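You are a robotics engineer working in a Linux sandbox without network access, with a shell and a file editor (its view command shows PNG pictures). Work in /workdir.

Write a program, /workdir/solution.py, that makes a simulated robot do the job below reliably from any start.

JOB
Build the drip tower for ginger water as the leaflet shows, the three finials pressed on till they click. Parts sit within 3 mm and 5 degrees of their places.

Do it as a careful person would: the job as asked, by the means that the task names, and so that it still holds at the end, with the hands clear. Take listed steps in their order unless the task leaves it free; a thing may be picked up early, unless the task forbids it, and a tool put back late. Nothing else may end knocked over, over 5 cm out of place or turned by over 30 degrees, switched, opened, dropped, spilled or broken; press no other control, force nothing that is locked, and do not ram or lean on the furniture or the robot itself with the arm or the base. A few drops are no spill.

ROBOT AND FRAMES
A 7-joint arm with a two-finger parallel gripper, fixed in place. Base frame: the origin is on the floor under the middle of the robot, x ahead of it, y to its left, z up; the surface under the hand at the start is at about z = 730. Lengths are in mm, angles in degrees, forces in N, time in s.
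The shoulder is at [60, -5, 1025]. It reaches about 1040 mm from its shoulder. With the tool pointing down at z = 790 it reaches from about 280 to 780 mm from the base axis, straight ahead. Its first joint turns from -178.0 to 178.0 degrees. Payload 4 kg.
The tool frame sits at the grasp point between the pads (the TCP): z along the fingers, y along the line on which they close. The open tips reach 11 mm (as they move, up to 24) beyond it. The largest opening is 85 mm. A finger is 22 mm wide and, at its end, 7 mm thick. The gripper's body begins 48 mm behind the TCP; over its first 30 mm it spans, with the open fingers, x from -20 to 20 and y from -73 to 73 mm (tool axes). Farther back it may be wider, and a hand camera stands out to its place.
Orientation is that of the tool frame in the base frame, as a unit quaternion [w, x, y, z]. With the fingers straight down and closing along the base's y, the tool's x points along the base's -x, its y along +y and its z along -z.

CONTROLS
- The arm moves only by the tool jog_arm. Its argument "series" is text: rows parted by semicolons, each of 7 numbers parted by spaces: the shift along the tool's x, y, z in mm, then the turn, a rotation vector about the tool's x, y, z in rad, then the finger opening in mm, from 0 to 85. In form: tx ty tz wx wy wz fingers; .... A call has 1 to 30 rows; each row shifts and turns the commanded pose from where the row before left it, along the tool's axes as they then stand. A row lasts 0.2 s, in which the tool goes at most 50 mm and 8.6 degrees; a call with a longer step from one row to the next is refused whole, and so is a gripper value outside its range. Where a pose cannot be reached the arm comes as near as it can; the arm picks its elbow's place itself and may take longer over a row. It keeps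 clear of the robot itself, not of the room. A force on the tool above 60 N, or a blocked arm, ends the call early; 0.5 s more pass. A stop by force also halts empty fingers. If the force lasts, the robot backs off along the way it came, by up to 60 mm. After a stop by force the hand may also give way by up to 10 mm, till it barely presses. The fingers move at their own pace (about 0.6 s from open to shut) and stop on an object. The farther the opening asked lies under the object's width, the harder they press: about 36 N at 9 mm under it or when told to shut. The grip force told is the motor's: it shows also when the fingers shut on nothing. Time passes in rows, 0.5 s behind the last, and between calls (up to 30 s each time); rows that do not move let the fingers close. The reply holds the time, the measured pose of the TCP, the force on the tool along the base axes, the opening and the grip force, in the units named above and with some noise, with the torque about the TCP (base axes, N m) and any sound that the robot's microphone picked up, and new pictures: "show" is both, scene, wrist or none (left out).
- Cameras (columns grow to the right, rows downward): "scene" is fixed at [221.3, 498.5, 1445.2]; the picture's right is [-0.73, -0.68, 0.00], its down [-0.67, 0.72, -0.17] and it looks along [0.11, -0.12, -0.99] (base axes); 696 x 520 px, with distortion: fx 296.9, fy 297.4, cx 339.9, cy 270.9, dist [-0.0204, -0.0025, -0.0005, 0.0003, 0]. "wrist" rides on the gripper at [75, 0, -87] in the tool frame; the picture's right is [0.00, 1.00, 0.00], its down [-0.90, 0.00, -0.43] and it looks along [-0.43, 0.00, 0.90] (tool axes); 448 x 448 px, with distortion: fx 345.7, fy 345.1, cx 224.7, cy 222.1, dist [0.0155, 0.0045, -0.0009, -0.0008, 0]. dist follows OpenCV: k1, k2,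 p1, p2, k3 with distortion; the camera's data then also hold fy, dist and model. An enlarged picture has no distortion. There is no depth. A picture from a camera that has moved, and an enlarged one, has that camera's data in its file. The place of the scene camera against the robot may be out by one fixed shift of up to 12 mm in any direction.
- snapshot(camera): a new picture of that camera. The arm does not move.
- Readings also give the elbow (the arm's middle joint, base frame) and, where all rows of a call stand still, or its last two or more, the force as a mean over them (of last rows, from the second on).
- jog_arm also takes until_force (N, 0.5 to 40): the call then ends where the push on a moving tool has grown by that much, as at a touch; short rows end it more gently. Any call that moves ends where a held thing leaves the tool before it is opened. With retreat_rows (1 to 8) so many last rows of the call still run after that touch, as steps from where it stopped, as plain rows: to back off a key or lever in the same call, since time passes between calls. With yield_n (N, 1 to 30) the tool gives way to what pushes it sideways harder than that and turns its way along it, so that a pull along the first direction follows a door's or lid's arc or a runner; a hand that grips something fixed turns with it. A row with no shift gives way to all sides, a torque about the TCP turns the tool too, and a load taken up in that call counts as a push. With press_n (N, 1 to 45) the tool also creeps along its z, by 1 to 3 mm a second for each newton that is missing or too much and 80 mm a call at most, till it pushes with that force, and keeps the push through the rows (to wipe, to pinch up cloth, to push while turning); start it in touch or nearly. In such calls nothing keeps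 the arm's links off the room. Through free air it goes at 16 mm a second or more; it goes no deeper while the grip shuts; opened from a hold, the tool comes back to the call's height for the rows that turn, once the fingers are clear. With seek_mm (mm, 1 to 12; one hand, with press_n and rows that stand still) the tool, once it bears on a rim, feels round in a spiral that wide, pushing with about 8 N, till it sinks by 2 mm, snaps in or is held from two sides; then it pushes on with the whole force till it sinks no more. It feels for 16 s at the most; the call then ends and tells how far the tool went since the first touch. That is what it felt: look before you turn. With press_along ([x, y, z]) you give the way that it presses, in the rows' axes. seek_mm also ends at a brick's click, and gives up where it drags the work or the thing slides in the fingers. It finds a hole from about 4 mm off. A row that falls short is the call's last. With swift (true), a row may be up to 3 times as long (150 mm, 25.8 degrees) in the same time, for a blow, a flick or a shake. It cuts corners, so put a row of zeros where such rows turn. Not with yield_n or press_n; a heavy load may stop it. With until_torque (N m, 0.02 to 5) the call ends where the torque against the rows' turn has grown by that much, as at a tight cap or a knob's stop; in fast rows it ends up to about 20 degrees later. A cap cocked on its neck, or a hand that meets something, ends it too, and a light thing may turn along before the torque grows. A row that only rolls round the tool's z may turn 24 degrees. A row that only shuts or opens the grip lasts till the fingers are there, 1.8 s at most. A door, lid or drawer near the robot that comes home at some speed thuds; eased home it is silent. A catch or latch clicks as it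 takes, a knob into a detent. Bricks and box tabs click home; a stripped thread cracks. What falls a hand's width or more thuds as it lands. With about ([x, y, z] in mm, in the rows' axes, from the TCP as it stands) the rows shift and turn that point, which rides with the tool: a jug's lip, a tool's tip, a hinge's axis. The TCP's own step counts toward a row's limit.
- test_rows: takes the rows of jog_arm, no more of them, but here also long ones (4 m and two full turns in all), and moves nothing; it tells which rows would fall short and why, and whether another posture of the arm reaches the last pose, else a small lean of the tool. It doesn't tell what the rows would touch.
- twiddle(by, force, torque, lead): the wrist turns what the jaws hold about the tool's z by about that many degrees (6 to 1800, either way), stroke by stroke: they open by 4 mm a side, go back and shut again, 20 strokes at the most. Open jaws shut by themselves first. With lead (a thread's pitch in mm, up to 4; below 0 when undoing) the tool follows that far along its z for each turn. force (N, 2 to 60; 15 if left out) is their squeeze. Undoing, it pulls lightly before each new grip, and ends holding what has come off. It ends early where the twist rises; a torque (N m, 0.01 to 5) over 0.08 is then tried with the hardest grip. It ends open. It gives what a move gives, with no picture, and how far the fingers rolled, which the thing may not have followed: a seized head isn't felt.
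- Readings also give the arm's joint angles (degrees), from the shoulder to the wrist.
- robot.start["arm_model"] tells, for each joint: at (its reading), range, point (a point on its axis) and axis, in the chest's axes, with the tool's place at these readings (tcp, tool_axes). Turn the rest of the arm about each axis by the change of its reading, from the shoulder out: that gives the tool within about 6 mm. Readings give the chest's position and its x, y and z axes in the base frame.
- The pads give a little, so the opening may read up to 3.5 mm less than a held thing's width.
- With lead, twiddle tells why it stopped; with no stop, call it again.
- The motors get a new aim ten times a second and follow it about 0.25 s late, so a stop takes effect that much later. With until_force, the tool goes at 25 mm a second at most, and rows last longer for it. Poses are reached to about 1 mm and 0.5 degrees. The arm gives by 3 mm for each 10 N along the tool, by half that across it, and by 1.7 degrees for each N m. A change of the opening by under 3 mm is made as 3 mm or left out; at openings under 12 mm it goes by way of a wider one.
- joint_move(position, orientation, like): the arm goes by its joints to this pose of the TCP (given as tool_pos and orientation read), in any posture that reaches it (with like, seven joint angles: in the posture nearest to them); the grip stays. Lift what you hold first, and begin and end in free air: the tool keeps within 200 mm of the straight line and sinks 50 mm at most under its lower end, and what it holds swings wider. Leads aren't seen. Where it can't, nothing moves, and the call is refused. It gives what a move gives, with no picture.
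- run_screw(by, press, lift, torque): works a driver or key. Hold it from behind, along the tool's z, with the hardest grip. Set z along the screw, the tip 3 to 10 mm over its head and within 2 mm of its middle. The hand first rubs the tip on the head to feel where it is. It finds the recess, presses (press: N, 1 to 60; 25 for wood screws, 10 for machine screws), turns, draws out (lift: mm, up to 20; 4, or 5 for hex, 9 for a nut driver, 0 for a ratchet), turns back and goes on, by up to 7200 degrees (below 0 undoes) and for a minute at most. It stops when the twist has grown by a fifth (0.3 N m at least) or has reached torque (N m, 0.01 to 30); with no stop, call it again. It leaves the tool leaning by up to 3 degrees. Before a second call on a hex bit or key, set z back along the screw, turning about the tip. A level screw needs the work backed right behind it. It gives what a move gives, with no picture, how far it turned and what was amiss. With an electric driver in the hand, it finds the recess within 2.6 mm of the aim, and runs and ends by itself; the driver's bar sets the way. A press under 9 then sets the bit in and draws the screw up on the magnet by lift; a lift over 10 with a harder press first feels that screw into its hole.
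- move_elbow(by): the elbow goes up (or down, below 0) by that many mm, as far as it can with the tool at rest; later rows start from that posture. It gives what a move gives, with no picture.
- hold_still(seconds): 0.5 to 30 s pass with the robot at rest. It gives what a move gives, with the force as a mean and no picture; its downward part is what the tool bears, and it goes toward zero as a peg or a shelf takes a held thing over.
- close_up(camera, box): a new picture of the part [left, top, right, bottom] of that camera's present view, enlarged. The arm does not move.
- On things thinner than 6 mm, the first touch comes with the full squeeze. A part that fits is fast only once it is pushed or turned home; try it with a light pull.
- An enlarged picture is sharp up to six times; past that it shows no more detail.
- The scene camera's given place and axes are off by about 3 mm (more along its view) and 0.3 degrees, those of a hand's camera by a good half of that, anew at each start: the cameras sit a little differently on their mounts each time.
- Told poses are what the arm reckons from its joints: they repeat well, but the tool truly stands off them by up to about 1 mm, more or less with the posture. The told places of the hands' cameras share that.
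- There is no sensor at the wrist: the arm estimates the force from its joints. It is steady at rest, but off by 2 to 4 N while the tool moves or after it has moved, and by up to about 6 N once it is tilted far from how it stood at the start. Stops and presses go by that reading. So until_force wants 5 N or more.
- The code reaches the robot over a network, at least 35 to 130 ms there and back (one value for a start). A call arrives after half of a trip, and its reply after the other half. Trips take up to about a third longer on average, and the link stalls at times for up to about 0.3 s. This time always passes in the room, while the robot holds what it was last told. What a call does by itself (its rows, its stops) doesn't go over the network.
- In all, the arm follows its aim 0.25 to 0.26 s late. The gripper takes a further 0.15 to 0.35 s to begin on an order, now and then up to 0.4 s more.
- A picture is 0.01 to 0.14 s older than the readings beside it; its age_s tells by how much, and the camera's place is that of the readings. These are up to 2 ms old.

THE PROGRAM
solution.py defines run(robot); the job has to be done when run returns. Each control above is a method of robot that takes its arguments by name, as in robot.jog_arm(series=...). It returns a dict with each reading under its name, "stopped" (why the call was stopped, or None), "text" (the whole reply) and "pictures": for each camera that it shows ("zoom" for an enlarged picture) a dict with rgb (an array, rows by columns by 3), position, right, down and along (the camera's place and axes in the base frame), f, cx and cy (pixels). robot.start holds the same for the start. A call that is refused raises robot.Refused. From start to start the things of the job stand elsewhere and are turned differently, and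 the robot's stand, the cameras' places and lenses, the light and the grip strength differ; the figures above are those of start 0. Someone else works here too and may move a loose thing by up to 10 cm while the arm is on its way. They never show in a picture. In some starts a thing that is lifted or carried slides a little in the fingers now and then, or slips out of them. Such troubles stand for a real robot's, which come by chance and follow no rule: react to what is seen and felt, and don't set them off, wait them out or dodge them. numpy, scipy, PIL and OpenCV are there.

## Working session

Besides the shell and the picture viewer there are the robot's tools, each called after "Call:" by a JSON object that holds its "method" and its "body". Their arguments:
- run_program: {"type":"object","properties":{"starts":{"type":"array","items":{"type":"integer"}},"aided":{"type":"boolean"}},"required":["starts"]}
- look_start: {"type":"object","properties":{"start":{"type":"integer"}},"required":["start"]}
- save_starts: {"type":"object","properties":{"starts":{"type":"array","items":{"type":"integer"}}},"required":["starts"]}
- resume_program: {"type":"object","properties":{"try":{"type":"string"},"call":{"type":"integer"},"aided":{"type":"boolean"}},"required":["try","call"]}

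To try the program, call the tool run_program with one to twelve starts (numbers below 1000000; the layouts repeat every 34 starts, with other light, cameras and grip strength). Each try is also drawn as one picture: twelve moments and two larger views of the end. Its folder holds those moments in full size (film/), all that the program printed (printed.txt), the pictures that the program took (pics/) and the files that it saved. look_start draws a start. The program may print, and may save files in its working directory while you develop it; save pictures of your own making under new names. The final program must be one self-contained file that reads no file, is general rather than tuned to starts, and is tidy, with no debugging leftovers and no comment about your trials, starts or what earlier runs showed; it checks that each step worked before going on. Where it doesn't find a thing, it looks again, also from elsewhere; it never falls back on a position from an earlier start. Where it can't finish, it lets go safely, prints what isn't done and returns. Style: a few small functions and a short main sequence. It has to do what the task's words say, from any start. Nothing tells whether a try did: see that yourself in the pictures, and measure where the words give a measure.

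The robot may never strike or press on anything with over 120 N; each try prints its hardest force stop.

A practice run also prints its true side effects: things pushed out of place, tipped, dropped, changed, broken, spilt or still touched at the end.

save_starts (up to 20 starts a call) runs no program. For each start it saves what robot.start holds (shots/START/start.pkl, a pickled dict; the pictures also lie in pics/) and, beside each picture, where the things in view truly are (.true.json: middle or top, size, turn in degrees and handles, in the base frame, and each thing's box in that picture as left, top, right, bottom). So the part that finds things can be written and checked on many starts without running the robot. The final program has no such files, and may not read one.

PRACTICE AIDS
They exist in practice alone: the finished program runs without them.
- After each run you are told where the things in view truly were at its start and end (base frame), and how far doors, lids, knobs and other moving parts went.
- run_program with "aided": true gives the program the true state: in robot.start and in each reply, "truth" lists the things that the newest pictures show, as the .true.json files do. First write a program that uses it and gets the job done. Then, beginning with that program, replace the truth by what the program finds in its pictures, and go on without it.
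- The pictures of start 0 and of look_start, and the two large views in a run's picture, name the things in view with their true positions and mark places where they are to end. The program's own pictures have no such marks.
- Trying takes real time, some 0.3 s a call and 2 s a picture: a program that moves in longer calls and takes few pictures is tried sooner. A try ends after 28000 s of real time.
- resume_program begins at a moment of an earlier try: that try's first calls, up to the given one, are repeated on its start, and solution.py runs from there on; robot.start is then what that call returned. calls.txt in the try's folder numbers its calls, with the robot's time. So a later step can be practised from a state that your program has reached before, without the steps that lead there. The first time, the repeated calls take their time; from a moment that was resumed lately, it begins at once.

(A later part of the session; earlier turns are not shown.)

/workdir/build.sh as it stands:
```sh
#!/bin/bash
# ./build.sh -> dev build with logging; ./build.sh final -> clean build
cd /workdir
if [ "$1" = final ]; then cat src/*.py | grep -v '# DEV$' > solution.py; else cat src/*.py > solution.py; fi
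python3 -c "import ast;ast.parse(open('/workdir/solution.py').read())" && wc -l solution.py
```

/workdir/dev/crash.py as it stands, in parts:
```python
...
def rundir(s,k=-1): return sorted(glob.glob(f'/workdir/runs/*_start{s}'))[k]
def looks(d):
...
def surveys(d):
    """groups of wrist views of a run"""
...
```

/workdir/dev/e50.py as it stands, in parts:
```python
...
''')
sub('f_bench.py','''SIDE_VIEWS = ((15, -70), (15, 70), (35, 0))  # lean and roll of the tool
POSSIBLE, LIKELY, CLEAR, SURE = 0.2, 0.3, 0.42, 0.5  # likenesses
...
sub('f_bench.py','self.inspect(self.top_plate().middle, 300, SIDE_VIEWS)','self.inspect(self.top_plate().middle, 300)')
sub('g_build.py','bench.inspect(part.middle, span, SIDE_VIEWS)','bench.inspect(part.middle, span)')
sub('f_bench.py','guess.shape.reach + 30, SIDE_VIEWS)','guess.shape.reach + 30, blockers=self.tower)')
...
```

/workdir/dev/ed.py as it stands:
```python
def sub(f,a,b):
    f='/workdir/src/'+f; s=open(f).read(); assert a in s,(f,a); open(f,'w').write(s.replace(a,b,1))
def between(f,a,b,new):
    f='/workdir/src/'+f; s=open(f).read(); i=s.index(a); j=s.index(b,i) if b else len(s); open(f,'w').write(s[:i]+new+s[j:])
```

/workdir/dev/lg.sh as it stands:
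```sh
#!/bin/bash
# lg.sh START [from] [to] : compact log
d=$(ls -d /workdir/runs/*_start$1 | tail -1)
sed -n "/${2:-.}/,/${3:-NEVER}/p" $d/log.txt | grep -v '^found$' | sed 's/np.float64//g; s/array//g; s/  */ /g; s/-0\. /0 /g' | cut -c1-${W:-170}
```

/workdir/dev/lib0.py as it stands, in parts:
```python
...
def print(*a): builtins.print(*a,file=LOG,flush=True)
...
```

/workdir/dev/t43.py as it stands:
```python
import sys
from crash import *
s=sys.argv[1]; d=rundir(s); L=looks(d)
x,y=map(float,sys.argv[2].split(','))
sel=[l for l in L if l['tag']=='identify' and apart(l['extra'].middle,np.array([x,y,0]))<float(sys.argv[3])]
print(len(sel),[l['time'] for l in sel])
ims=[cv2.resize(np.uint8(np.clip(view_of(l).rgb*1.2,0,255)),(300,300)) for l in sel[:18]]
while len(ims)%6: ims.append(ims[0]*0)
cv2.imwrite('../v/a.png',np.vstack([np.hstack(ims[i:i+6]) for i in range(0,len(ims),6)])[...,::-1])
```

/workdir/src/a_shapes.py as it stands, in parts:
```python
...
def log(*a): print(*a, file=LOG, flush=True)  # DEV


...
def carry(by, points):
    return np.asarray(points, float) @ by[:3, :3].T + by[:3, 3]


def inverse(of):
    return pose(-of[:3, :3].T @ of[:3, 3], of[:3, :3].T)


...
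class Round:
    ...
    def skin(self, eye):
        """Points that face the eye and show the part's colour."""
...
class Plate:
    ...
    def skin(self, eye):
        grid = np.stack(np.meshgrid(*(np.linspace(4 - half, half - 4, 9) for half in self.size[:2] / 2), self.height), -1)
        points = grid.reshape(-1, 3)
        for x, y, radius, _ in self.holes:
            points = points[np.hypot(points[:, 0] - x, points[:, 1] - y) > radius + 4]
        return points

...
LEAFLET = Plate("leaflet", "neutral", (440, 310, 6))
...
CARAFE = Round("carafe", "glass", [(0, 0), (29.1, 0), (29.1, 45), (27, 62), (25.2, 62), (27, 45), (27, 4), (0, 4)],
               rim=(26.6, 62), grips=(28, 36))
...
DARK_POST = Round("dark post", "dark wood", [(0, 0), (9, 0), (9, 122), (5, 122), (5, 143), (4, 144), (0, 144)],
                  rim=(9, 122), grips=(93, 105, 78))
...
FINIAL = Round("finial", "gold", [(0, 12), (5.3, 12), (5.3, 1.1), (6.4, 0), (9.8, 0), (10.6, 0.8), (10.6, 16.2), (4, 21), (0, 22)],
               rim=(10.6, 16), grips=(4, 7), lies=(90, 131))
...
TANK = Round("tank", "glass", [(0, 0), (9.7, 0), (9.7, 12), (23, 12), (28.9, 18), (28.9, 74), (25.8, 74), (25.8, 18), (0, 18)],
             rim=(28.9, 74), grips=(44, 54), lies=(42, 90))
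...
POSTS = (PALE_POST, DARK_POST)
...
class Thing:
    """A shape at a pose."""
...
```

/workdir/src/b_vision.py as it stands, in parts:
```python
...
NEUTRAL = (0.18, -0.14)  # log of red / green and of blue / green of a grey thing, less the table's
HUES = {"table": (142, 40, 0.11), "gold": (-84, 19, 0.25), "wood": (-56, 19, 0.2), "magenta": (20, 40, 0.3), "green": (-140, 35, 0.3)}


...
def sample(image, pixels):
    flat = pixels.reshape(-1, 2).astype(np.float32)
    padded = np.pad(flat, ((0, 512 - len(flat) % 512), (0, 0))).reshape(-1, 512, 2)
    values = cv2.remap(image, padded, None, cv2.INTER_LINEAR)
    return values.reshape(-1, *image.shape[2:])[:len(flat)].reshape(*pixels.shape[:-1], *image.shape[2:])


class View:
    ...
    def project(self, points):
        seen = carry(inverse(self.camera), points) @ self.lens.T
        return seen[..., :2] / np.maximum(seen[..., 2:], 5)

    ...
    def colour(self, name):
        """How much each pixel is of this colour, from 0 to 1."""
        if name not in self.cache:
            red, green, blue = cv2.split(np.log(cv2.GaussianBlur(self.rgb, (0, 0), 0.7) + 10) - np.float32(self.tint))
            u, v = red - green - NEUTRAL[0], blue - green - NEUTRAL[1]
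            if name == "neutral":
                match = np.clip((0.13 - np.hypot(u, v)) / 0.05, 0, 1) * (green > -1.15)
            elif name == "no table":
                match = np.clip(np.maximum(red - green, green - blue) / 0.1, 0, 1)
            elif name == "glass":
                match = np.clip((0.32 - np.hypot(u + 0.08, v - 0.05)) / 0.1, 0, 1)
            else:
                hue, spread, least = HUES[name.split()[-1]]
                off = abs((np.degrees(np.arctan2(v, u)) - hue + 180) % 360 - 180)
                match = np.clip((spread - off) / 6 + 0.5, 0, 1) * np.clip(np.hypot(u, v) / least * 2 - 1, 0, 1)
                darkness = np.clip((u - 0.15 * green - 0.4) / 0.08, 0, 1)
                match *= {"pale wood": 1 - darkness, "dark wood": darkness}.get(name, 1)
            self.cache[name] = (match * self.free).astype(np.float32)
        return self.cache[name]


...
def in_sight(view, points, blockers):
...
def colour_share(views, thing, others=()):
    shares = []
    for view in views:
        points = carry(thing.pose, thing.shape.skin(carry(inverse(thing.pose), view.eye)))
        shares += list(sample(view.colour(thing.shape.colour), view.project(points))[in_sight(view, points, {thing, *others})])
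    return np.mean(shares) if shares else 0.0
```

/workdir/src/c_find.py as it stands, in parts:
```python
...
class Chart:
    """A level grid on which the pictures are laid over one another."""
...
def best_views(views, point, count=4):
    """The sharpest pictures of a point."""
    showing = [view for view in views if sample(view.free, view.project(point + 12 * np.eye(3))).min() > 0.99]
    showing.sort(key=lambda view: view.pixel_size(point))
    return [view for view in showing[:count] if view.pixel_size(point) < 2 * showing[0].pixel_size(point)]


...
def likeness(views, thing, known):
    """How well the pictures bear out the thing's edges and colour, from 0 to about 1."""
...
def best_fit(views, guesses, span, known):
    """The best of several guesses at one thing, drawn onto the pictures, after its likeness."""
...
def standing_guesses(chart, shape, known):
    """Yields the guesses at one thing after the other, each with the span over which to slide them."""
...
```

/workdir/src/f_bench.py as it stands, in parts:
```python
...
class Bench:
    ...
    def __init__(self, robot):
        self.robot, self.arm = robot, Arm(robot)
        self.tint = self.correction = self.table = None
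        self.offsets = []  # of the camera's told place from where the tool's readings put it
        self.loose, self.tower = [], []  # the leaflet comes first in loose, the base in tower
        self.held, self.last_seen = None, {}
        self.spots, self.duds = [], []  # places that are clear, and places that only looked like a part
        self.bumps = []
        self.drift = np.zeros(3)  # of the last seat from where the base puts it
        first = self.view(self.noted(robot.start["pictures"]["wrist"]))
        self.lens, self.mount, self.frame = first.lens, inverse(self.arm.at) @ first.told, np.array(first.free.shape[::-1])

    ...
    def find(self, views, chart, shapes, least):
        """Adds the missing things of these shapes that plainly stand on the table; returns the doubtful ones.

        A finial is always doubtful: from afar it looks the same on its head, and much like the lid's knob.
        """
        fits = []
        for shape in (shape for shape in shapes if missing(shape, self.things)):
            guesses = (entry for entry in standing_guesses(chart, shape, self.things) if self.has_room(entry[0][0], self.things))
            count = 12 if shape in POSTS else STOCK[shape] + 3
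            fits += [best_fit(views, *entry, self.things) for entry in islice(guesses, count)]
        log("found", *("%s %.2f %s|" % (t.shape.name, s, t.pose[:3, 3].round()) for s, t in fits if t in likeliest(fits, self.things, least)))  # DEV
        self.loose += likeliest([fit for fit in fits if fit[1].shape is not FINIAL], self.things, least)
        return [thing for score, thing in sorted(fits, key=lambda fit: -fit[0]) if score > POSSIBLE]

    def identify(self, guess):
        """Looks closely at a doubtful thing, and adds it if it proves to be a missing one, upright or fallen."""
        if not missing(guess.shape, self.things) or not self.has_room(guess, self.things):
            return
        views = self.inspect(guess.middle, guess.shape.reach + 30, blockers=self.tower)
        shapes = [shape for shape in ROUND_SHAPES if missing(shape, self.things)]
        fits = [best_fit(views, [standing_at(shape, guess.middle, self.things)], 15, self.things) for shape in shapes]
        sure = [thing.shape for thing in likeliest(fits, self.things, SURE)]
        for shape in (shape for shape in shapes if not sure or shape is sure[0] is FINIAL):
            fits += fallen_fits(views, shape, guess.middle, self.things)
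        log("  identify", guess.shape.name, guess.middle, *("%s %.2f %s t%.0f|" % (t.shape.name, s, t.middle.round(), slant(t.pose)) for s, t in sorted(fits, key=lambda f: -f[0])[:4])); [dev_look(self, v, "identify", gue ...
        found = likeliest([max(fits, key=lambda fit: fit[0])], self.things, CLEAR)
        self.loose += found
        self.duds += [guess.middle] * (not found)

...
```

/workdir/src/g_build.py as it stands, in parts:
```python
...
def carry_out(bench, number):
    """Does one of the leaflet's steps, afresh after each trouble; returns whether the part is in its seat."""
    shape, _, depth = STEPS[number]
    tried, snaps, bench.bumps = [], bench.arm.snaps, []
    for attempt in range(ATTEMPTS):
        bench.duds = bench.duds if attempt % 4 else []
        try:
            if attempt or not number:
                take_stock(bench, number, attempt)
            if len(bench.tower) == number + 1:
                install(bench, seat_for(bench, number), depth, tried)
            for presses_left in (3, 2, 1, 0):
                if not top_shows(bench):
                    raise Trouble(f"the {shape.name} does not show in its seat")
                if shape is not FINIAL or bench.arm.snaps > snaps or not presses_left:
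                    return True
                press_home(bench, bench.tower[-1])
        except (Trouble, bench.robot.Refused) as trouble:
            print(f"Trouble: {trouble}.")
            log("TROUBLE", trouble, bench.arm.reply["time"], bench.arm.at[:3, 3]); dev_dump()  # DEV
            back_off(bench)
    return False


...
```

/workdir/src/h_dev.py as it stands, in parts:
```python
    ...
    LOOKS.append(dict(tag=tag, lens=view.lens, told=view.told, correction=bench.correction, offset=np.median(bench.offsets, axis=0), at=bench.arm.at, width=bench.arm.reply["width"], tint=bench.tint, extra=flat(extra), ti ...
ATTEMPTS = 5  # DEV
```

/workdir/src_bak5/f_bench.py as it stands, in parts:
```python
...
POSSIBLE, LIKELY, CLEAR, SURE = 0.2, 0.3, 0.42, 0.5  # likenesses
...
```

View /workdir/v/a.png

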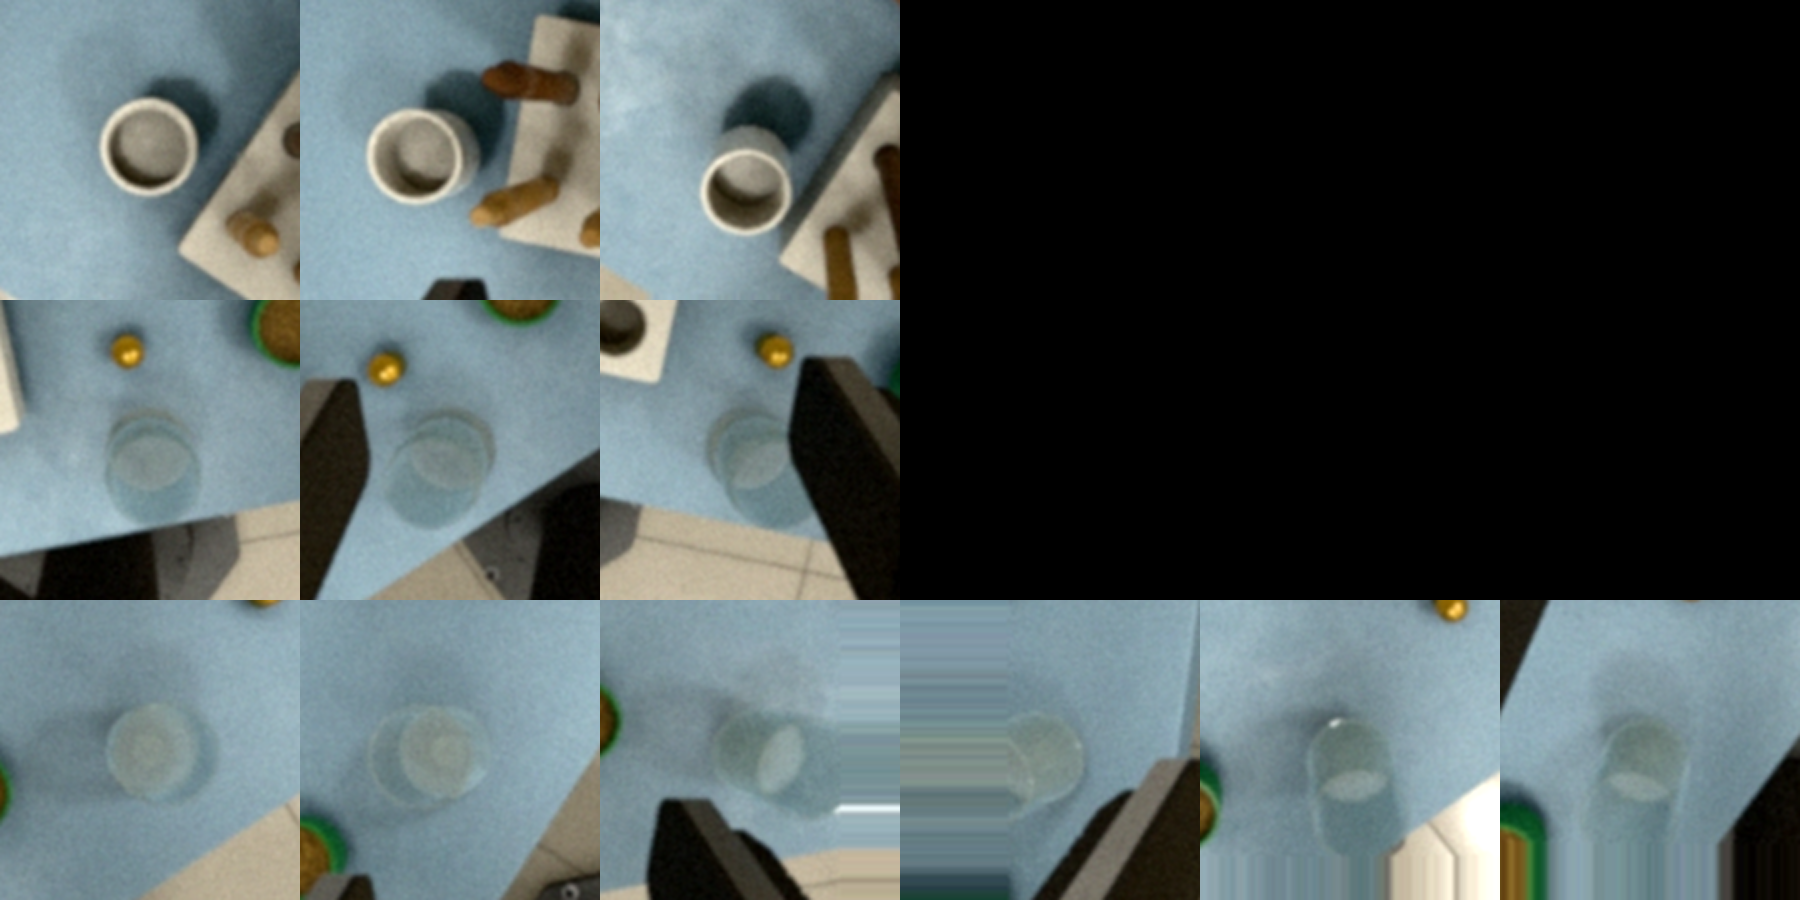

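```bash
cd /workdir/dev && W=900 ./lg.sh 1 "^found ring" "^plan" | head -1; grep -n "dark post" ../runs/035_start1/log.txt | cut -c1-260 | head -20; cat > t48.py <<'EOF'
from crash import *
d=rundir(sys.argv[1]); V=surveys(d)[0](); l=[l for l in looks(d)][0]
known=l['tower']+[t for t in l['loose'] if t.shape not in POSTS]
for shape in POSTS:
    for g,span in islice(standing_guesses(Chart(V),shape,known),12):
        s,t=best_fit(V,g,span,known); print(shape.name,g[0].middle,'%.2f'%s,t.middle,'c%.2f'%colour_share(best_views(V,t.middle),t,known))
EOF
python3 t48.py 1
```

```text
found ring 0.63 [601. 0. 730.]| carafe 0.76 [ 821. -131. 730.]| pale post 0.59 [415. 519. 750.]| pale post 0.68 [417. 470. 750.]| pale post 0.68 [420. 420. 750.]| funnel 0.73 [474. 627. 730.]| filter disc 0.74 [684. -39. 730.]| ginger basket 0.64 [650. 226. 730.]| cumin basket 0.55 [ 404. -265. 730.]| lemon peel basket 0.65 [ 665. -233. 730.]| dark post 0.61 [482. 423. 742.]| finial 0.78 [ 404. -110. 730.]| finial 0.77 [397. 13. 730.]| finial 0.80 [373. -53. 730.]| valve 0.75 [465. 37. 730.]| tank 0.53 [618. 88. 730.]| lid 0.61 [712. 64. 730.]|
6:found ring 0.63 [601.   0. 730.]| carafe 0.76 [ 821. -131.  730.]| pale post 0.59 [415. 519. 750.]| pale post 0.68 [417. 470. 750.]| pale post 0.68 [420. 420. 750.]| funnel 0.73 [474. 627. 730.]| filter disc 0.74 [684. -39. 730.]| ginger basket 0.64 [650. 22
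10:  identify dark post [476.2 523.1 814. ] dark post 0.71 [476. 523. 814.] t0|
11:  identify dark post [490.6 449.2 814. ] dark post 0.48 [479. 473. 802.] t180| dark post 0.09 [487. 453. 814.] t0| dark post 0.02 [492. 461. 739.] t89|
76:  identify tank [617.6  88.  767. ] tank 0.69 [617.  87. 767.] t0| dark post 0.06 [631.  74. 802.] t0|
77:  identify dark post [479.  472.7 814. ] dark post 0.72 [479. 473. 814.] t0|
128:  identify tank [617.6  88.1 767. ] tank 0.65 [617.  87. 767.] t0| dark post 0.02 [602. 101. 802.] t0|
129:  identify dark post [478.7 472.8 814. ] dark post 0.73 [479. 473. 814.] t0|
168:== dark post 854.4
170:pick dark post [481.6 423.3 814. ] tilt 0 lean 0 [ -0.    0.  116.9]
181:== dark post 891.0
183:pick dark post [479.4 473.  814. ] tilt 0 lean 0 [ -0.    0.  116.9]
191:DROPPED dark post [ 490.6  415.8 1107.3]
192:TROUBLE the dark post slipped out of the fingers 914.5 [ 490.6  415.8 1107.3]
195:  identify tank [617.7  87.9 767. ] tank 0.66 [617.  87. 767.] t0| dark post 0.05 [631.  75. 802.] t0|
197:pick dark post [476.4 522.7 814. ] tilt 0 lean 0 [ -0.    0.  116.9]
208:== dark post 1049.9
209:TROUBLE no dark post is to be seen 1049.9 [ 472.8  128.8 1037.3]
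212:TROUBLE no dark post is to be seen 1114.4 [ 140.6  655.  1069.5]
215:  identify dark post [624. 364. 739.] dark post 0.06 [602. 361. 740.] t91| dark post 0.01 [640. 351. 802.] t0| dark post 0.01 [642. 362. 802.] t180|
216:TROUBLE no dark post is to be seen 1208.0 [ 464.5  261.6 1009. ]
pale post [489.1 355.6 811.5] 0.01 [495.8 351.  811.5] c0.00
pale post [427.2 352.  811.5] 0.01 [426.1 341.6 811.5] c0.00
pale post [486.2 405.6 811.5] 0.02 [494.8 409.4 811.5] c0.00
pale post [424.3 401.9 811.5] 0.17 [422.  401.6 811.5] c0.44
pale post [483.3 455.5 811.5] 0.05 [475.5 454.7 811.5] c0.06
pale post [421.4 451.8 811.5] 0.27 [418.4 452.8 811.5] c0.63
pale post [479.3 522.4 811.5] 0.07 [476.8 522.8 811.5] c0.04
pale post [417.5 518.7 811.5] 0.59 [414.7 519.5 811.5] c0.99
pale post [482.3 472.4 811.5] 0.06 [481.1 473.1 811.5] c0.01
pale post [420.4 468.8 811.5] 0.68 [417.1 469.9 811.5] c0.94
pale post [485.2 422.5 811.5] 0.07 [481.5 423.3 811.5] c0.03
pale post [423.3 418.9 811.5] 0.68 [420.1 420.  811.5] c0.96
dark post [489.1 355.6 814. ] 0.02 [494.8 355.2 814. ] c0.12
dark post [427.2 352.  814. ] 0.01 [426.2 344.2 814. ] c0.00
dark post [486.2 405.6 814. ] 0.07 [495.  409.6 814. ] c0.13
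dark post [424.3 401.9 814. ] 0.03 [421.8 401.8 814. ] c0.02
dark post [483.3 455.5 814. ] 0.32 [490.6 449.2 814. ] c0.35
dark post [421.4 451.8 814. ] 0.04 [418.9 452.3 814. ] c0.02
dark post [479.3 522.4 814. ] 0.44 [476.2 523.1 814. ] c0.49
dark post [417.5 518.7 814. ] 0.05 [414.5 522.7 814. ] c0.01
dark post [482.3 472.4 814. ] 0.23 [478.7 473.  814. ] c0.18
dark post [420.4 468.8 814. ] 0.09 [417.1 469.8 814. ] c0.05
dark post [485.2 422.5 814. ] 0.61 [481.6 423.3 814. ] c0.78
dark post [423.3 418.9 814. ] 0.06 [420.1 420.1 814. ] c0.02
```

```bash
cd /workdir/dev && cat > t49.py <<'EOF'
from crash import *
# hue statistics of posts in first surveys
for d in sorted(glob.glob('/workdir/runs/03[3-6]_start*')):
    V=surveys(d)[0](); L=looks(d); l=[l for l in L if l['tag']=='sight'][0]
    known=l['tower']+l['loose']; out=[]
    for shape in POSTS:
        U=[];sh=[]
        for t in known:
            if t.shape is shape:
                B=best_views(V,t.middle); sh.append(colour_share(B,t,known))
                for v in B:
                    P=carry(t.pose,t.shape.skin(carry(inverse(t.pose),v.eye))); P=P[in_sight(v,P,set(known))]
                    if len(P): U.append(sample(np.log(cv2.GaussianBlur(v.rgb,(0,0),.7)+10)-np.float32(v.tint),v.project(P)))
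        U=np.vstack(U); u,w=U[:,0]-U[:,1]-NEUTRAL[0],U[:,2]-U[:,1]-NEUTRAL[1]
        q=lambda a,f='%.2f':'/'.join(f%x for x in np.percentile(a,(15,50,85)))
        out.append('c '+','.join('%.2f'%s for s in sh)+' h '+q(np.degrees(np.arctan2(w,u)),'%.0f')+' s '+q(np.hypot(u,w))+' d '+q(u-.15*U[:,1]))
    print(d[-11:],' || '.join(out),flush=True)
EOF
python3 t49.py
```

```text
033_start10 c 0.92,0.74,0.65 h -71/-68/-56 s 0.36/0.78/1.00 d 0.22/0.38/0.46 || c 0.61,0.54,0.22 h -51/-42/-34 s 0.24/0.45/0.81 d 0.28/0.45/0.70
033_start13 c 0.78,0.80,0.52 h -69/-65/-57 s 0.36/0.68/0.96 d 0.23/0.37/0.48 || c 0.51,0.29,0.32 h -46/-36/-29 s 0.29/0.43/0.75 d 0.35/0.49/0.72
033_start14 c 0.91,1.00,0.99 h -70/-64/-59 s 0.39/0.58/0.88 d 0.21/0.29/0.39 || c 0.87,0.90,0.94 h -62/-58/-50 s 0.58/0.84/1.01 d 0.51/0.64/0.73
033_start15 c 0.97,0.92,0.98 h -64/-59/-53 s 0.26/0.44/0.62 d 0.14/0.24/0.35 || c 0.88,0.91,0.77 h -58/-51/-43 s 0.48/0.76/1.00 d 0.48/0.66/0.77
033_start21 c 0.94,0.85,0.94 h -68/-62/-57 s 0.28/0.48/0.74 d 0.17/0.26/0.37 || c 0.72,0.85,0.84 h -59/-52/-46 s 0.35/0.68/0.90 d 0.39/0.59/0.69
033_start23 c 0.88,0.99,1.00 h -71/-64/-59 s 0.33/0.58/0.92 d 0.18/0.30/0.39 || c 0.85,0.89,0.82 h -63/-58/-50 s 0.50/0.84/1.03 d 0.45/0.62/0.70
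034_start24 c 0.82,0.72,0.61 h -73/-70/-64 s 0.56/0.91/1.12 d 0.29/0.40/0.45 || c 0.70,0.74,0.74 h -57/-50/-40 s 0.38/0.69/0.93 d 0.39/0.57/0.75
034_start25 c 0.88,0.74,0.60 h -69/-65/-55 s 0.37/0.69/0.93 d 0.25/0.39/0.47 || c 0.46,0.46,0.12 h -44/-36/-28 s 0.28/0.44/0.70 d 0.36/0.50/0.71
034_start27 c 0.85,0.91,0.93 h -70/-66/-58 s 0.31/0.60/0.85 d 0.19/0.32/0.41 || c 0.50,0.43,0.36 h -51/-41/-37 s 0.24/0.39/0.66 d 0.29/0.42/0.61
034_start28 c 0.95,0.94,0.97 h -66/-61/-56 s 0.27/0.48/0.68 d 0.18/0.29/0.38 || c 0.80,0.92,0.93 h -57/-52/-43 s 0.49/0.78/0.96 d 0.53/0.68/0.77
034_start29 c 0.94,0.81,0.89 h -68/-62/-57 s 0.30/0.49/0.78 d 0.19/0.27/0.39 || c 0.92,0.93,0.86 h -63/-58/-50 s 0.65/0.92/1.13 d 0.54/0.66/0.74
034_start30 c 0.97,0.96,0.92 h -69/-65/-60 s 0.40/0.58/0.84 d 0.21/0.29/0.40 || c 0.97,0.95,0.87 h -61/-56/-50 s 0.62/0.84/1.03 d 0.54/0.65/0.74
/035_start1 c 0.94,0.95,0.99 h -64/-59/-56 s 0.33/0.46/0.64 d 0.18/0.26/0.36 || c 0.78,0.49,0.70 h -56/-48/-28 s 0.27/0.66/0.93 d 0.32/0.62/0.71
035_start18 c 0.83,0.92,0.96 h -67/-58/-54 s 0.25/0.42/0.75 d 0.16/0.25/0.39 || c 0.88,0.85,0.66 h -58/-50/-41 s 0.41/0.67/0.96 d 0.43/0.59/0.70
035_start31 c 0.97,0.96,0.94 h -67/-61/-57 s 0.29/0.42/0.65 d 0.16/0.24/0.33 || c 0.81,0.76,0.68 h -62/-51/-44 s 0.37/0.60/0.98 d 0.38/0.52/0.65
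035_start32 c 0.91,0.94,0.91 h -68/-63/-60 s 0.27/0.42/0.69 d 0.14/0.22/0.34 || c 0.62,0.69,0.59 h -57/-50/-45 s 0.36/0.52/0.77 d 0.36/0.46/0.60
/035_start5 c 0.97,0.79,0.92 h -71/-67/-61 s 0.39/0.66/0.94 d 0.20/0.33/0.41 || c 0.78,0.75,0.82 h -61/-56/-41 s 0.36/0.81/1.04 d 0.38/0.62/0.73
/035_start9 c 1.00,0.85,0.99 h -71/-67/-62 s 0.44/0.65/0.89 d 0.22/0.32/0.40 || c 0.90,0.95,0.92 h -63/-60/-54 s 0.62/0.87/1.02 d 0.53/0.63/0.71
036_start37 c 0.91,0.85,0.96 h -71/-67/-63 s 0.43/0.60/0.87 d 0.23/0.30/0.38 || c 0.82,0.83,0.87 h -63/-60/-50 s 0.44/0.83/1.00 d 0.44/0.60/0.70
036_start40 c 0.91,0.87,0.94 h -67/-62/-56 s 0.31/0.50/0.80 d 0.18/0.28/0.39 || c 0.79,0.92,0.91 h -61/-56/-48 s 0.56/0.89/1.09 d 0.53/0.67/0.73
036_start46 c 0.92,0.90,0.69 h -73/-69/-64 s 0.48/0.77/1.08 d 0.25/0.35/0.43 || c 0.81,0.84,0.78 h -62/-57/-46 s 0.39/0.84/0.99 d 0.39/0.63/0.72
036_start51 c 0.97,0.97,0.98 h -68/-64/-59 s 0.30/0.52/0.73 d 0.19/0.28/0.36 || c 0.87,0.89,0.88 h -61/-57/-49 s 0.49/0.81/0.98 d 0.50/0.64/0.73
036_start54 c 0.72,0.78,0.91 h -73/-69/-64 s 0.50/0.76/1.06 d 0.26/0.36/0.44 || c 0.85,0.88,0.95 h -61/-57/-47 s 0.58/0.87/1.03 d 0.54/0.68/0.76
036_start56 c 0.99,0.76,0.76 h -70/-65/-60 s 0.41/0.63/0.93 d 0.25/0.34/0.45 || c 0.89,0.94,0.89 h -57/-52/-44 s 0.56/0.79/0.94 d 0.55/0.69/0.78
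```

```bash
cd /workdir/dev && cat > e51.py <<'EOF'
from ed import *
sub('b_vision.py','''HUES = {"table": (142, 40, 0.11), "gold": (-84, 19, 0.25), "wood": (-56, 19, 0.2), "magenta": (20, 40, 0.3), "green": (-140, 35, 0.3)}
''','''HUES = {  # hue and its spread in degrees, and the least strength
    "table": (142, 40, 0.11), "gold": (-84, 19, 0.25), "magenta": (20, 40, 0.3), "green": (-140, 35, 0.3),
    "wood": (-56, 19, 0.2), "pale wood": (-62, 17, 0.2), "dark wood": (-47, 25, 0.2)}
''')
between('b_vision.py','                hue, spread, least = HUES','                match *= {"pale wood"','''                hue, (middle, spread, least) = np.degrees(np.arctan2(v, u)), HUES[name]
                off = abs((hue - middle + 180) % 360 - 180)
                match = np.clip((spread - off) / 6 + 0.5, 0, 1) * np.clip(np.hypot(u, v) / least * 2 - 1, 0, 1)
                darkness = np.clip((u - 0.15 * green + 0.01 * hue + 0.19) / 0.08, 0, 1)
''')
EOF
python3 e51.py; cat > t50.py <<'EOF'
from crash import *
import collections
# likeness and colour share of the known things in first surveys
R=collections.defaultdict(list)
for d in sorted(glob.glob('/workdir/runs/03[3-6]_start*')):
    V=surveys(d)[0](); L=looks(d); l=[l for l in L if l['tag']=='sight'][0]
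    known=l['tower']+l['loose']
    for t in known:
        if t.shape is LEAFLET: continue
        B=best_views(V,t.middle)
        R[t.shape.name].append((colour_share(B,t,known),likeness(B,t,known),d.split('start')[1]))
        if t.shape in POSTS:
            o=Thing(copy(t.shape),t.pose); o.shape.colour='pale wood' if t.shape is DARK_POST else 'dark wood'
            R[t.shape.name+' swapped'].append((-colour_share(B,o,[k for k in known if k is not t]),0,d.split('start')[1]))
for n,v in R.items():
    print(n.ljust(18),'c',' '.join('%.2f(%s)'%(a[0],a[2]) for a in sorted(v)[:4]),'med %.2f'%np.median([a[0] for a in v]),'| like',' '.join('%.2f(%s)'%(a[1],a[2]) for a in sorted(v,key=lambda a:a[1])[:4]),'med %.2f'%np.median([a[1] for a in v]))
EOF
time python3 t50.py
```

```text
base               c 0.97(30) 0.97(51) 0.97(27) 0.97(1) med 0.98 | like 0.55(51) 0.57(28) 0.58(10) 0.59(56) med 0.65
deck               c 0.68(13) 0.69(25) 0.70(25) 0.71(1) med 0.95 | like 0.60(37) 0.63(10) 0.63(51) 0.66(51) med 0.75
rack               c 0.77(24) 0.79(56) 0.79(25) 0.79(23) med 0.82 | like 0.76(24) 0.76(27) 0.78(25) 0.78(56) med 0.83
valve              c 0.62(27) 0.68(28) 0.80(46) 0.82(37) med 0.97 | like 0.62(51) 0.64(27) 0.67(23) 0.69(28) med 0.72
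carafe             c 0.86(51) 0.99(28) 1.00(29) 1.00(56) med 1.00 | like 0.55(51) 0.56(29) 0.58(56) 0.58(28) med 0.68
pale post          c 0.89(13) 0.91(40) 0.91(32) 0.92(25) med 0.97 | like 0.48(37) 0.49(51) 0.49(56) 0.51(51) med 0.62
pale post swapped  c -0.09(13) -0.03(25) -0.03(13) -0.02(37) med 0.00 | like 0.00(10) 0.00(10) 0.00(10) 0.00(13) med 0.00
filter disc        c 0.76(13) 0.80(18) 0.86(10) 0.86(29) med 0.92 | like 0.44(51) 0.52(37) 0.56(10) 0.57(29) med 0.65
ring               c 0.86(18) 0.92(32) 0.94(13) 0.95(51) med 0.98 | like 0.53(51) 0.55(10) 0.56(28) 0.56(23) med 0.63
ginger basket      c 0.93(56) 0.94(10) 0.95(5) 0.97(29) med 0.99 | like 0.54(10) 0.57(51) 0.58(37) 0.59(27) med 0.63
lemon peel basket  c 0.94(10) 0.98(21) 0.98(18) 0.98(40) med 0.99 | like 0.48(23) 0.49(51) 0.52(15) 0.53(28) med 0.61
lid                c 0.49(27) 0.49(10) 0.50(56) 0.52(31) med 0.65 | like 0.50(27) 0.54(56) 0.54(10) 0.55(31) med 0.66
dark post          c 0.75(25) 0.81(1) 0.83(21) 0.83(10) med 0.94 | like 0.45(10) 0.47(28) 0.49(37) 0.51(37) med 0.61
dark post swapped  c -0.09(32) -0.06(32) -0.06(23) -0.05(21) med -0.01 | like 0.00(10) 0.00(10) 0.00(10) 0.00(13) med 0.00
finial             c 0.84(10) 0.85(10) 0.89(10) 0.91(46) med 0.95 | like 0.38(10) 0.40(10) 0.42(23) 0.43(51) med 0.64
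funnel             c 0.77(10) 0.80(56) 0.84(5) 0.95(13) med 0.98 | like 0.39(10) 0.39(56) 0.42(9) 0.57(37) med 0.69
tank               c 0.99(46) 1.00(51) 1.00(14) 1.00(29) med 1.00 | like 0.33(51) 0.33(14) 0.37(29) 0.39(56) med 0.52
cumin basket       c 0.67(10) 0.84(37) 0.90(25) 0.91(23) med 0.97 | like 0.37(37) 0.37(10) 0.43(51) 0.44(28) med 0.50
real	0m56.139s
user	0m56.468s
sys	0m0.652s
```

```bash
cd /workdir/dev && cat > e52.py <<'EOF'
from ed import *
sub('f_bench.py','''        A finial is always doubtful: from afar it looks the same on its head, and much like the lid's knob.
''','''        Glass is always doubtful, and so is a finial: from afar it looks the same on its head, and much like the lid's knob.
''')
sub('f_bench.py','if fit[1].shape is not FINIAL], self.things, least)','if fit[1].shape not in (FINIAL, CARAFE, TANK)], self.things, least)')
sub('f_bench.py','self.things, CLEAR)\n        self.loose += found','self.things, self.least)\n        self.loose += found')
sub('f_bench.py','''        self.bumps = []
''','''        self.bumps, self.least = [], CLEAR  # unseen things that were felt, and the likeness that a close look must show
''')
sub('g_build.py','''        bench.duds = bench.duds if attempt % 4 else []
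''','''        if attempt % 4 == 0:
            bench.duds, bench.least = [], LIKELY if attempt else CLEAR
''')
sub('h_dev.py','ATTEMPTS = 5  # DEV','ATTEMPTS = 6  # DEV')
EOF
python3 e52.py; cd ..; ./build.sh
```

```text
1627 solution.py
```

Call:
{"method": "run_program", "body": {"starts": [85,102,139,174,209,244]}}

```text
start 85: the program ran to its end; ended at 1178 s after 761 calls; force stops 0; side effects: none; picture: runs/037_start85/film.png
truly, at the start (base frame, mm): tower base middle [809.0, 94.0, 741.0], turned -142.0 degrees; pale post middle [179.0, 393.0, 811.0], turned -44.0 degrees; dark post middle [222.0, 438.0, 814.0], turned -44.0 degrees; pale post middle [214.0, 358.0, 811.0], turned -44.0 degrees; dark post middle [258.0, 403.0, 814.0], turned -44.0 degrees; pale post middle [250.0, 323.0, 811.0], turned -44.0 degrees; dark post middle [293.0, 368.0, 814.0], turned -44.0 degrees; tower deck middle [276.0, 598.0, 743.0], turned -57.0 degrees; tower deck middle [448.0, 439.0, 748.0], turned 50.0 degrees; ginger basket middle [643.0, 30.0, 747.0], turned 140.0 degrees; cumin basket middle [440.0, 128.0, 743.0], turned -141.0 degrees; lemon peel basket middle [822.0, -99.0, 743.0], turned -170.0 degrees; carafe middle [319.0, 154.0, 761.0], turned -63.0 degrees; drip funnel middle [133.0, 448.0, 758.0], turned 45.0 degrees; filter disc middle [688.0, -125.0, 738.0], turned -69.0 degrees; drip valve middle [608.0, 298.0, 754.0], turned -145.0 degrees
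truly, at the end (base frame, mm): tower base middle [809.0, 94.0, 741.0], turned -142.0 degrees; pale post middle [740.0, 98.0, 799.0], turned -111.0 degrees; dark post middle [741.0, 98.0, 921.0], turned -111.0 degrees; pale post middle [837.0, 59.0, 799.0], turned -111.0 degrees; dark post middle [837.0, 59.0, 921.0], turned -107.0 degrees; tower deck middle [809.0, 94.0, 843.0], turned -142.0 degrees; tower deck middle [809.0, 94.0, 977.0], turned -142.0 degrees; ginger basket middle [801.0, 106.0, 888.0], turned 148.0 degrees; cumin basket middle [800.0, 106.0, 912.0], turned 166.0 degrees; lemon peel basket middle [800.0, 106.0, 932.0], turned -162.0 degrees; carafe middle [800.0, 107.0, 779.0], turned -161.0 degrees; drip funnel middle [800.0, 107.0, 849.0], turned -7.0 degrees; drip valve middle [800.0, 106.0, 979.0], turned -168.0 degrees; water tank middle [800.0, 106.0, 1026.0], turned -120.0 degrees; tank lid middle [800.0, 107.0, 1071.0], turned -84.0 degrees; finial middle [822.0, 161.0, 994.0], turned -155.0 degrees
Trouble: the deck slipped out of the fingers.
The drip tower is built.

start 102: the program ran to its end; ended at 1435 s after 888 calls; force stops 0; side effects: none; picture: runs/037_start102/film.png
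truly, at the start (base frame, mm): tower base middle [487.0, 382.0, 741.0], turned -44.0 degrees; pale post middle [132.0, 519.0, 811.0], turned -43.0 degrees; dark post middle [175.0, 564.0, 814.0], turned -43.0 degrees; pale post middle [169.0, 485.0, 811.0], turned -43.0 degrees; dark post middle [211.0, 530.0, 814.0], turned -43.0 degrees; pale post middle [205.0, 451.0, 811.0], turned -43.0 degrees; dark post middle [248.0, 496.0, 814.0], turned -43.0 degrees; tower deck middle [221.0, 763.0, 743.0], turned 69.0 degrees; tower deck middle [377.0, 619.0, 748.0], turned 119.0 degrees; ginger basket middle [587.0, 178.0, 747.0], turned -171.0 degrees; cumin basket middle [690.0, -31.0, 743.0], turned 148.0 degrees; lemon peel basket middle [690.0, 419.0, 743.0], turned 160.0 degrees; carafe middle [433.0, 242.0, 761.0], turned -66.0 degrees; drip funnel middle [218.0, 356.0, 751.0], turned -127.0 degrees; filter disc middle [830.0, 316.0, 738.0], turned 18.0 degrees; drip valve middle [121.0, 632.0, 754.0], turned 156.0 degrees
truly, at the end (base frame, mm): tower base middle [487.0, 382.0, 741.0], turned -44.0 degrees; dark post middle [419.0, 385.0, 921.0], turned -87.0 degrees; tower deck middle [487.0, 382.0, 977.0], turned -43.0 degrees; tower deck middle [487.0, 382.0, 843.0], turned -44.0 degrees; drip valve middle [476.0, 371.0, 979.0], turned 107.0 degrees; water tank middle [476.0, 372.0, 1026.0], turned -25.0 degrees; tank lid middle [477.0, 371.0, 1071.0], turned 95.0 degrees; finial middle [519.0, 415.0, 994.0], turned -22.0 degrees; finial middle [495.0, 314.0, 994.0], turned 72.0 degrees; finial middle [419.0, 385.0, 994.0], turned 62.0 degrees
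Trouble: the deck slipped out of the fingers.
Trouble: the fingers did not close on the deck.
The drip tower is built.

start 139: the program ran to its end; ended at 1073 s after 701 calls; force stops 0; side effects: none; picture: runs/037_start139/film.png
truly, at the start (base frame, mm): tower base middle [528.0, 287.0, 741.0], turned -45.0 degrees; pale post middle [201.0, 426.0, 811.0], turned -45.0 degrees; dark post middle [244.0, 470.0, 814.0], turned -45.0 degrees; pale post middle [236.0, 391.0, 811.0], turned -45.0 degrees; dark post middle [280.0, 435.0, 814.0], turned -45.0 degrees; pale post middle [272.0, 355.0, 811.0], turned -45.0 degrees; dark post middle [315.0, 400.0, 814.0], turned -45.0 degrees; tower deck middle [358.0, 641.0, 748.0], turned -106.0 degrees; tower deck middle [436.0, 493.0, 748.0], turned -53.0 degrees; ginger basket middle [421.0, 81.0, 747.0], turned -107.0 degrees; cumin basket middle [759.0, -62.0, 743.0], turned 134.0 degrees; lemon peel basket middle [656.0, 329.0, 743.0], turned 34.0 degrees; carafe middle [591.0, 150.0, 761.0], turned 132.0 degrees; drip funnel middle [585.0, 397.0, 758.0], turned -51.0 degrees; filter disc middle [651.0, -14.0, 738.0], turned 37.0 degrees; drip valve middle [428.0, 217.0, 754.0], turned 22.0 degrees
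truly, at the end (base frame, mm): tower base middle [528.0, 287.0, 741.0], turned -45.0 degrees; pale post middle [560.0, 319.0, 799.0], turned -104.0 degrees; dark post middle [560.0, 320.0, 921.0], turned -104.0 degrees; pale post middle [460.0, 292.0, 799.0], turned -104.0 degrees; dark post middle [460.0, 292.0, 921.0], turned -105.0 degrees; dark post middle [534.0, 219.0, 921.0], turned -74.0 degrees; tower deck middle [528.0, 287.0, 977.0], turned -45.0 degrees; tower deck middle [528.0, 288.0, 843.0], turned -45.0 degrees; ginger basket middle [518.0, 277.0, 888.0], turned -91.0 degrees; drip funnel middle [518.0, 277.0, 849.0], turned -50.0 degrees; drip valve middle [517.0, 277.0, 979.0], turned 143.0 degrees; water tank middle [517.0, 277.0, 1027.0], turned -53.0 degrees; tank lid middle [518.0, 277.0, 1071.0], turned 13.0 degrees; finial middle [460.0, 292.0, 994.0], turned 48.0 degrees; finial middle [534.0, 219.0, 994.0], turned -118.0 degrees; finial middle [560.0, 320.0, 994.0], turned -170.0 degrees
The drip tower is built.

start 174: the program ran to its end; ended at 1408 s after 892 calls; force stops 0; side effects: none; picture: runs/037_start174/film.png
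truly, at the start (base frame, mm): tower base middle [457.0, 91.0, 741.0], turned -55.0 degrees; pale post middle [244.0, 333.0, 811.0], turned -47.0 degrees; dark post middle [290.0, 376.0, 814.0], turned -47.0 degrees; pale post middle [279.0, 297.0, 811.0], turned -47.0 degrees; dark post middle [324.0, 339.0, 814.0], turned -47.0 degrees; pale post middle [313.0, 260.0, 811.0], turned -47.0 degrees; dark post middle [358.0, 303.0, 814.0], turned -47.0 degrees; tower deck middle [140.0, 473.0, 736.0], turned 52.0 degrees; tower deck middle [562.0, 305.0, 736.0], turned -14.0 degrees; ginger basket middle [541.0, -35.0, 747.0], turned -34.0 degrees; cumin basket middle [940.0, -7.0, 743.0], turned -95.0 degrees; lemon peel basket middle [801.0, -72.0, 743.0], turned 163.0 degrees; carafe middle [826.0, 59.0, 761.0], turned -82.0 degrees; drip funnel middle [262.0, 174.0, 758.0], turned 34.0 degrees; filter disc middle [643.0, -102.0, 738.0], turned 160.0 degrees; drip valve middle [429.0, 599.0, 754.0], turned 65.0 degrees
truly, at the end (base frame, mm): tower base middle [457.0, 91.0, 741.0], turned -55.0 degrees; pale post middle [494.0, 117.0, 799.0], turned -116.0 degrees; dark post middle [495.0, 117.0, 921.0], turned -115.0 degrees; pale post middle [391.0, 107.0, 799.0], turned -116.0 degrees; dark post middle [392.0, 107.0, 921.0], turned -117.0 degrees; tower deck middle [458.0, 91.0, 843.0], turned -55.0 degrees; tower deck middle [458.0, 91.0, 977.0], turned -55.0 degrees; ginger basket middle [445.0, 82.0, 888.0], turned -29.0 degrees; cumin basket middle [446.0, 82.0, 912.0], turned -105.0 degrees; lemon peel basket middle [445.0, 82.0, 932.0], turned 166.0 degrees; carafe middle [447.0, 82.0, 779.0], turned 75.0 degrees; drip funnel middle [445.0,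 82.0, 849.0], turned 0.0 degrees; drip valve middle [446.0, 82.0, 979.0], turned 10.0 degrees; water tank middle [446.0, 82.0, 1026.0], turned -167.0 degrees; tank lid middle [446.0, 83.0, 1071.0], turned 161.0 degrees; finial middle [391.0, 107.0, 994.0], turned -21.0 degrees
Trouble: the carafe is not where it was.
Trouble: the finial slipped out of the fingers.
The drip tower is built.

start 209: the program ran to its end; ended at 1211 s after 794 calls; force stops 0; side effects: none; picture: runs/037_start209/film.png
truly, at the start (base frame, mm): tower base middle [536.0, 329.0, 741.0], turned 131.0 degrees; pale post middle [176.0, 514.0, 811.0], turned -47.0 degrees; dark post middle [222.0, 556.0, 814.0], turned -47.0 degrees; pale post middle [211.0, 477.0, 811.0], turned -47.0 degrees; dark post middle [256.0, 520.0, 814.0], turned -47.0 degrees; pale post middle [245.0, 441.0, 811.0], turned -47.0 degrees; dark post middle [290.0, 484.0, 814.0], turned -47.0 degrees; tower deck middle [273.0, 714.0, 746.0], turned 172.0 degrees; tower deck middle [418.0, 545.0, 748.0], turned -40.0 degrees; ginger basket middle [714.0, 95.0, 747.0], turned 38.0 degrees; cumin basket middle [803.0, -49.0, 743.0], turned 127.0 degrees; lemon peel basket middle [763.0, 335.0, 743.0], turned -4.0 degrees; carafe middle [381.0, 267.0, 761.0], turned 77.0 degrees; drip funnel middle [283.0, 395.0, 764.0], turned -47.0 degrees; filter disc middle [684.0, -52.0, 738.0], turned 122.0 degrees; drip valve middle [339.0, 447.0, 760.0], turned -47.0 degrees
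truly, at the end (base frame, mm): tower base middle [536.0, 329.0, 741.0], turned 131.0 degrees; dark post middle [503.0, 300.0, 921.0], turned -95.0 degrees; dark post middle [605.0, 319.0, 921.0], turned -110.0 degrees; pale post middle [537.0, 398.0, 799.0], turned -66.0 degrees; dark post middle [537.0, 398.0, 921.0], turned -66.0 degrees; tower deck middle [537.0, 329.0, 977.0], turned 130.0 degrees; tower deck middle [537.0, 329.0, 843.0], turned 131.0 degrees; ginger basket middle [548.0, 339.0, 888.0], turned 64.0 degrees; drip funnel middle [548.0, 338.0, 849.0], turned -66.0 degrees; drip valve middle [548.0, 339.0, 979.0], turned -66.0 degrees; water tank middle [548.0, 339.0, 1026.0], turned -84.0 degrees; tank lid middle [547.0, 340.0, 1071.0], turned -45.0 degrees; finial middle [503.0, 300.0, 994.0], turned -122.0 degrees; finial middle [605.0, 319.0, 994.0], turned 39.0 degrees; finial middle [537.0, 398.0, 994.0], turned -14.0 degrees
Trouble: the finial is not where it was.
The drip tower is built.

start 244: the program ran to its end; ended at 1719 s after 1025 calls; force stops 0; side effects: none; picture: runs/037_start244/film.png
truly, at the start (base frame, mm): tower base middle [478.0, 91.0, 741.0], turned 46.0 degrees; pale post middle [178.0, 339.0, 811.0], turned -46.0 degrees; dark post middle [223.0, 382.0, 814.0], turned -46.0 degrees; pale post middle [212.0, 303.0, 811.0], turned -46.0 degrees; dark post middle [257.0, 346.0, 814.0], turned -46.0 degrees; pale post middle [247.0, 267.0, 811.0], turned -46.0 degrees; dark post middle [292.0, 310.0, 814.0], turned -46.0 degrees; tower deck middle [373.0, 604.0, 745.0], turned -89.0 degrees; tower deck middle [499.0, 333.0, 743.0], turned 8.0 degrees; ginger basket middle [606.0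, 225.0, 747.0], turned 131.0 degrees; cumin basket middle [717.0, -240.0, 743.0], turned 90.0 degrees; lemon peel basket middle [726.0, -50.0, 743.0], turned 132.0 degrees; carafe middle [629.0, -8.0, 761.0], turned 31.0 degrees; drip funnel middle [338.0, 145.0, 758.0], turned 131.0 degrees; filter disc middle [801.0, -205.0, 738.0], turned -50.0 degrees; drip valve middle [390.0, 210.0, 754.0], turned -138.0 degrees
truly, at the end (base frame, mm): 
Trouble: the finial slipped out of the fingers.
Trouble: the valve slipped out of the fingers.
Trouble: no grip on the valve leaves the hand room.
Trouble: no grip on the valve leaves the hand room.
Trouble: no grip on the valve leaves the hand room.
Trouble: no grip on the valve leaves the hand room.
Trouble: no grip on the valve leaves the hand room.
Not done: still to be set are: valve, tank, lid.
```

```bash
cd /workdir/dev && W=220 ./lg.sh 244 "^== valve" | grep -v -E "^ (lag|hold|seat)" | head -50; python3 t43.py 244 400,150 300
```

```text
== valve 1078.9
plan cost 0.4
pick valve [390.6 211.4 754. ] tilt 0 lean 0 [0 0. 59.1]
 sight 0.64 [ 0.1 -1.1 0. ] t0.0
 sight 0.56 [-0.4 -0.1 0. ] t0.0
 sight 0.57 [ 0.1 0 0. ] t0.0
 width 42.1 42 [0 -0.4 -1. ]
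 HEARD thud 1099.4
 move False [390.3 210.4 953.1] stopped in row 4: the held thing left the tool; the commanded pose is now the measured one [1.3, 0.5, 0.0] 0.0 1099.4
TROUBLE the valve slipped out of the fingers 1099.4 [390.3 210.4 953.1]
 identify tank [551.2 -53.1 767. ] tank 0.59 [551. -54. 767.] t0| valve 0.01 [544. -51. 754.] t0|
 identify valve [393.5 148.5 754. ] valve 0.68 [391. 138. 754.] t180| valve 0.29 [395. 137. 744.] t43| valve 0.27 [391. 143. 744.] t44| valve 0.26 [386. 140. 744.] t48|
plan cost 18.0
detour cost 80.0 None
plan cost 29.0
detour cost 80.0 None
plan cost 44.0
detour cost 80.0 None
plan cost 44.0
detour cost 80.0 None
TROUBLE no grip on the valve leaves the hand room 1217.2 [ 394.4 147.9 1084.3]
found tank 0.51 [551. -53. 730.]|
 identify tank [551. -52.7 767. ] tank 0.60 [550. -54. 767.] t0| valve 0.02 [541. -53. 754.] t0|
 identify valve [395.2 144.5 754. ] valve 0.67 [391. 138. 754.] t180| valve 0.26 [386. 137. 745.] t48| valve 0.25 [393. 134. 744.] t44| valve 0.25 [389. 142. 745.] t44|
plan cost 18.0
detour cost 80.0 None
plan cost 29.0
detour cost 80.0 None
plan cost 44.0
detour cost 80.0 None
plan cost 44.0
detour cost 80.0 None
TROUBLE no grip on the valve leaves the hand room 1357.0 [ 395.6 144.8 1084.3]
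 identify tank [550.9 -53.1 767. ] tank 0.59 [550. -54. 767.] t0|
plan cost 18.0
detour cost 80.0 None
plan cost 29.0
detour cost 80.0 None
plan cost 44.0
detour cost 80.0 None
plan cost 44.0
detour cost 80.0 None
TROUBLE no grip on the valve leaves the hand room 1479.1 [ 362.8 -32.8 1037.7]
 identify valve [394.5 146.8 754. ] valve 0.67 [391. 138. 754.] t180| valve 0.26 [395. 136. 745.] t47| valve 0.26 [393. 137. 750.] t91| valve 0.26 [389. 135. 744.] t43|
plan cost 18.0
detour cost 80.0 None
plan cost 29.0
detour cost 80.0 None
plan cost 44.0
detour cost 80.0 None
30 [175.6, 175.6, 175.6, 192.2, 192.2, 192.2, 905.6, 905.6, 905.6, 1195.3, 1195.3, 1195.3, 1217.2, 1217.2, 1217.2, 1335.4, 1335.4, 1335.4, 1357.0, 1357.0, 1357.0, 1479.1, 1479.1, 1479.1, 1582.7, 1582.7, 1582.7, 1698.6, 1698.6, 1698.6]
```

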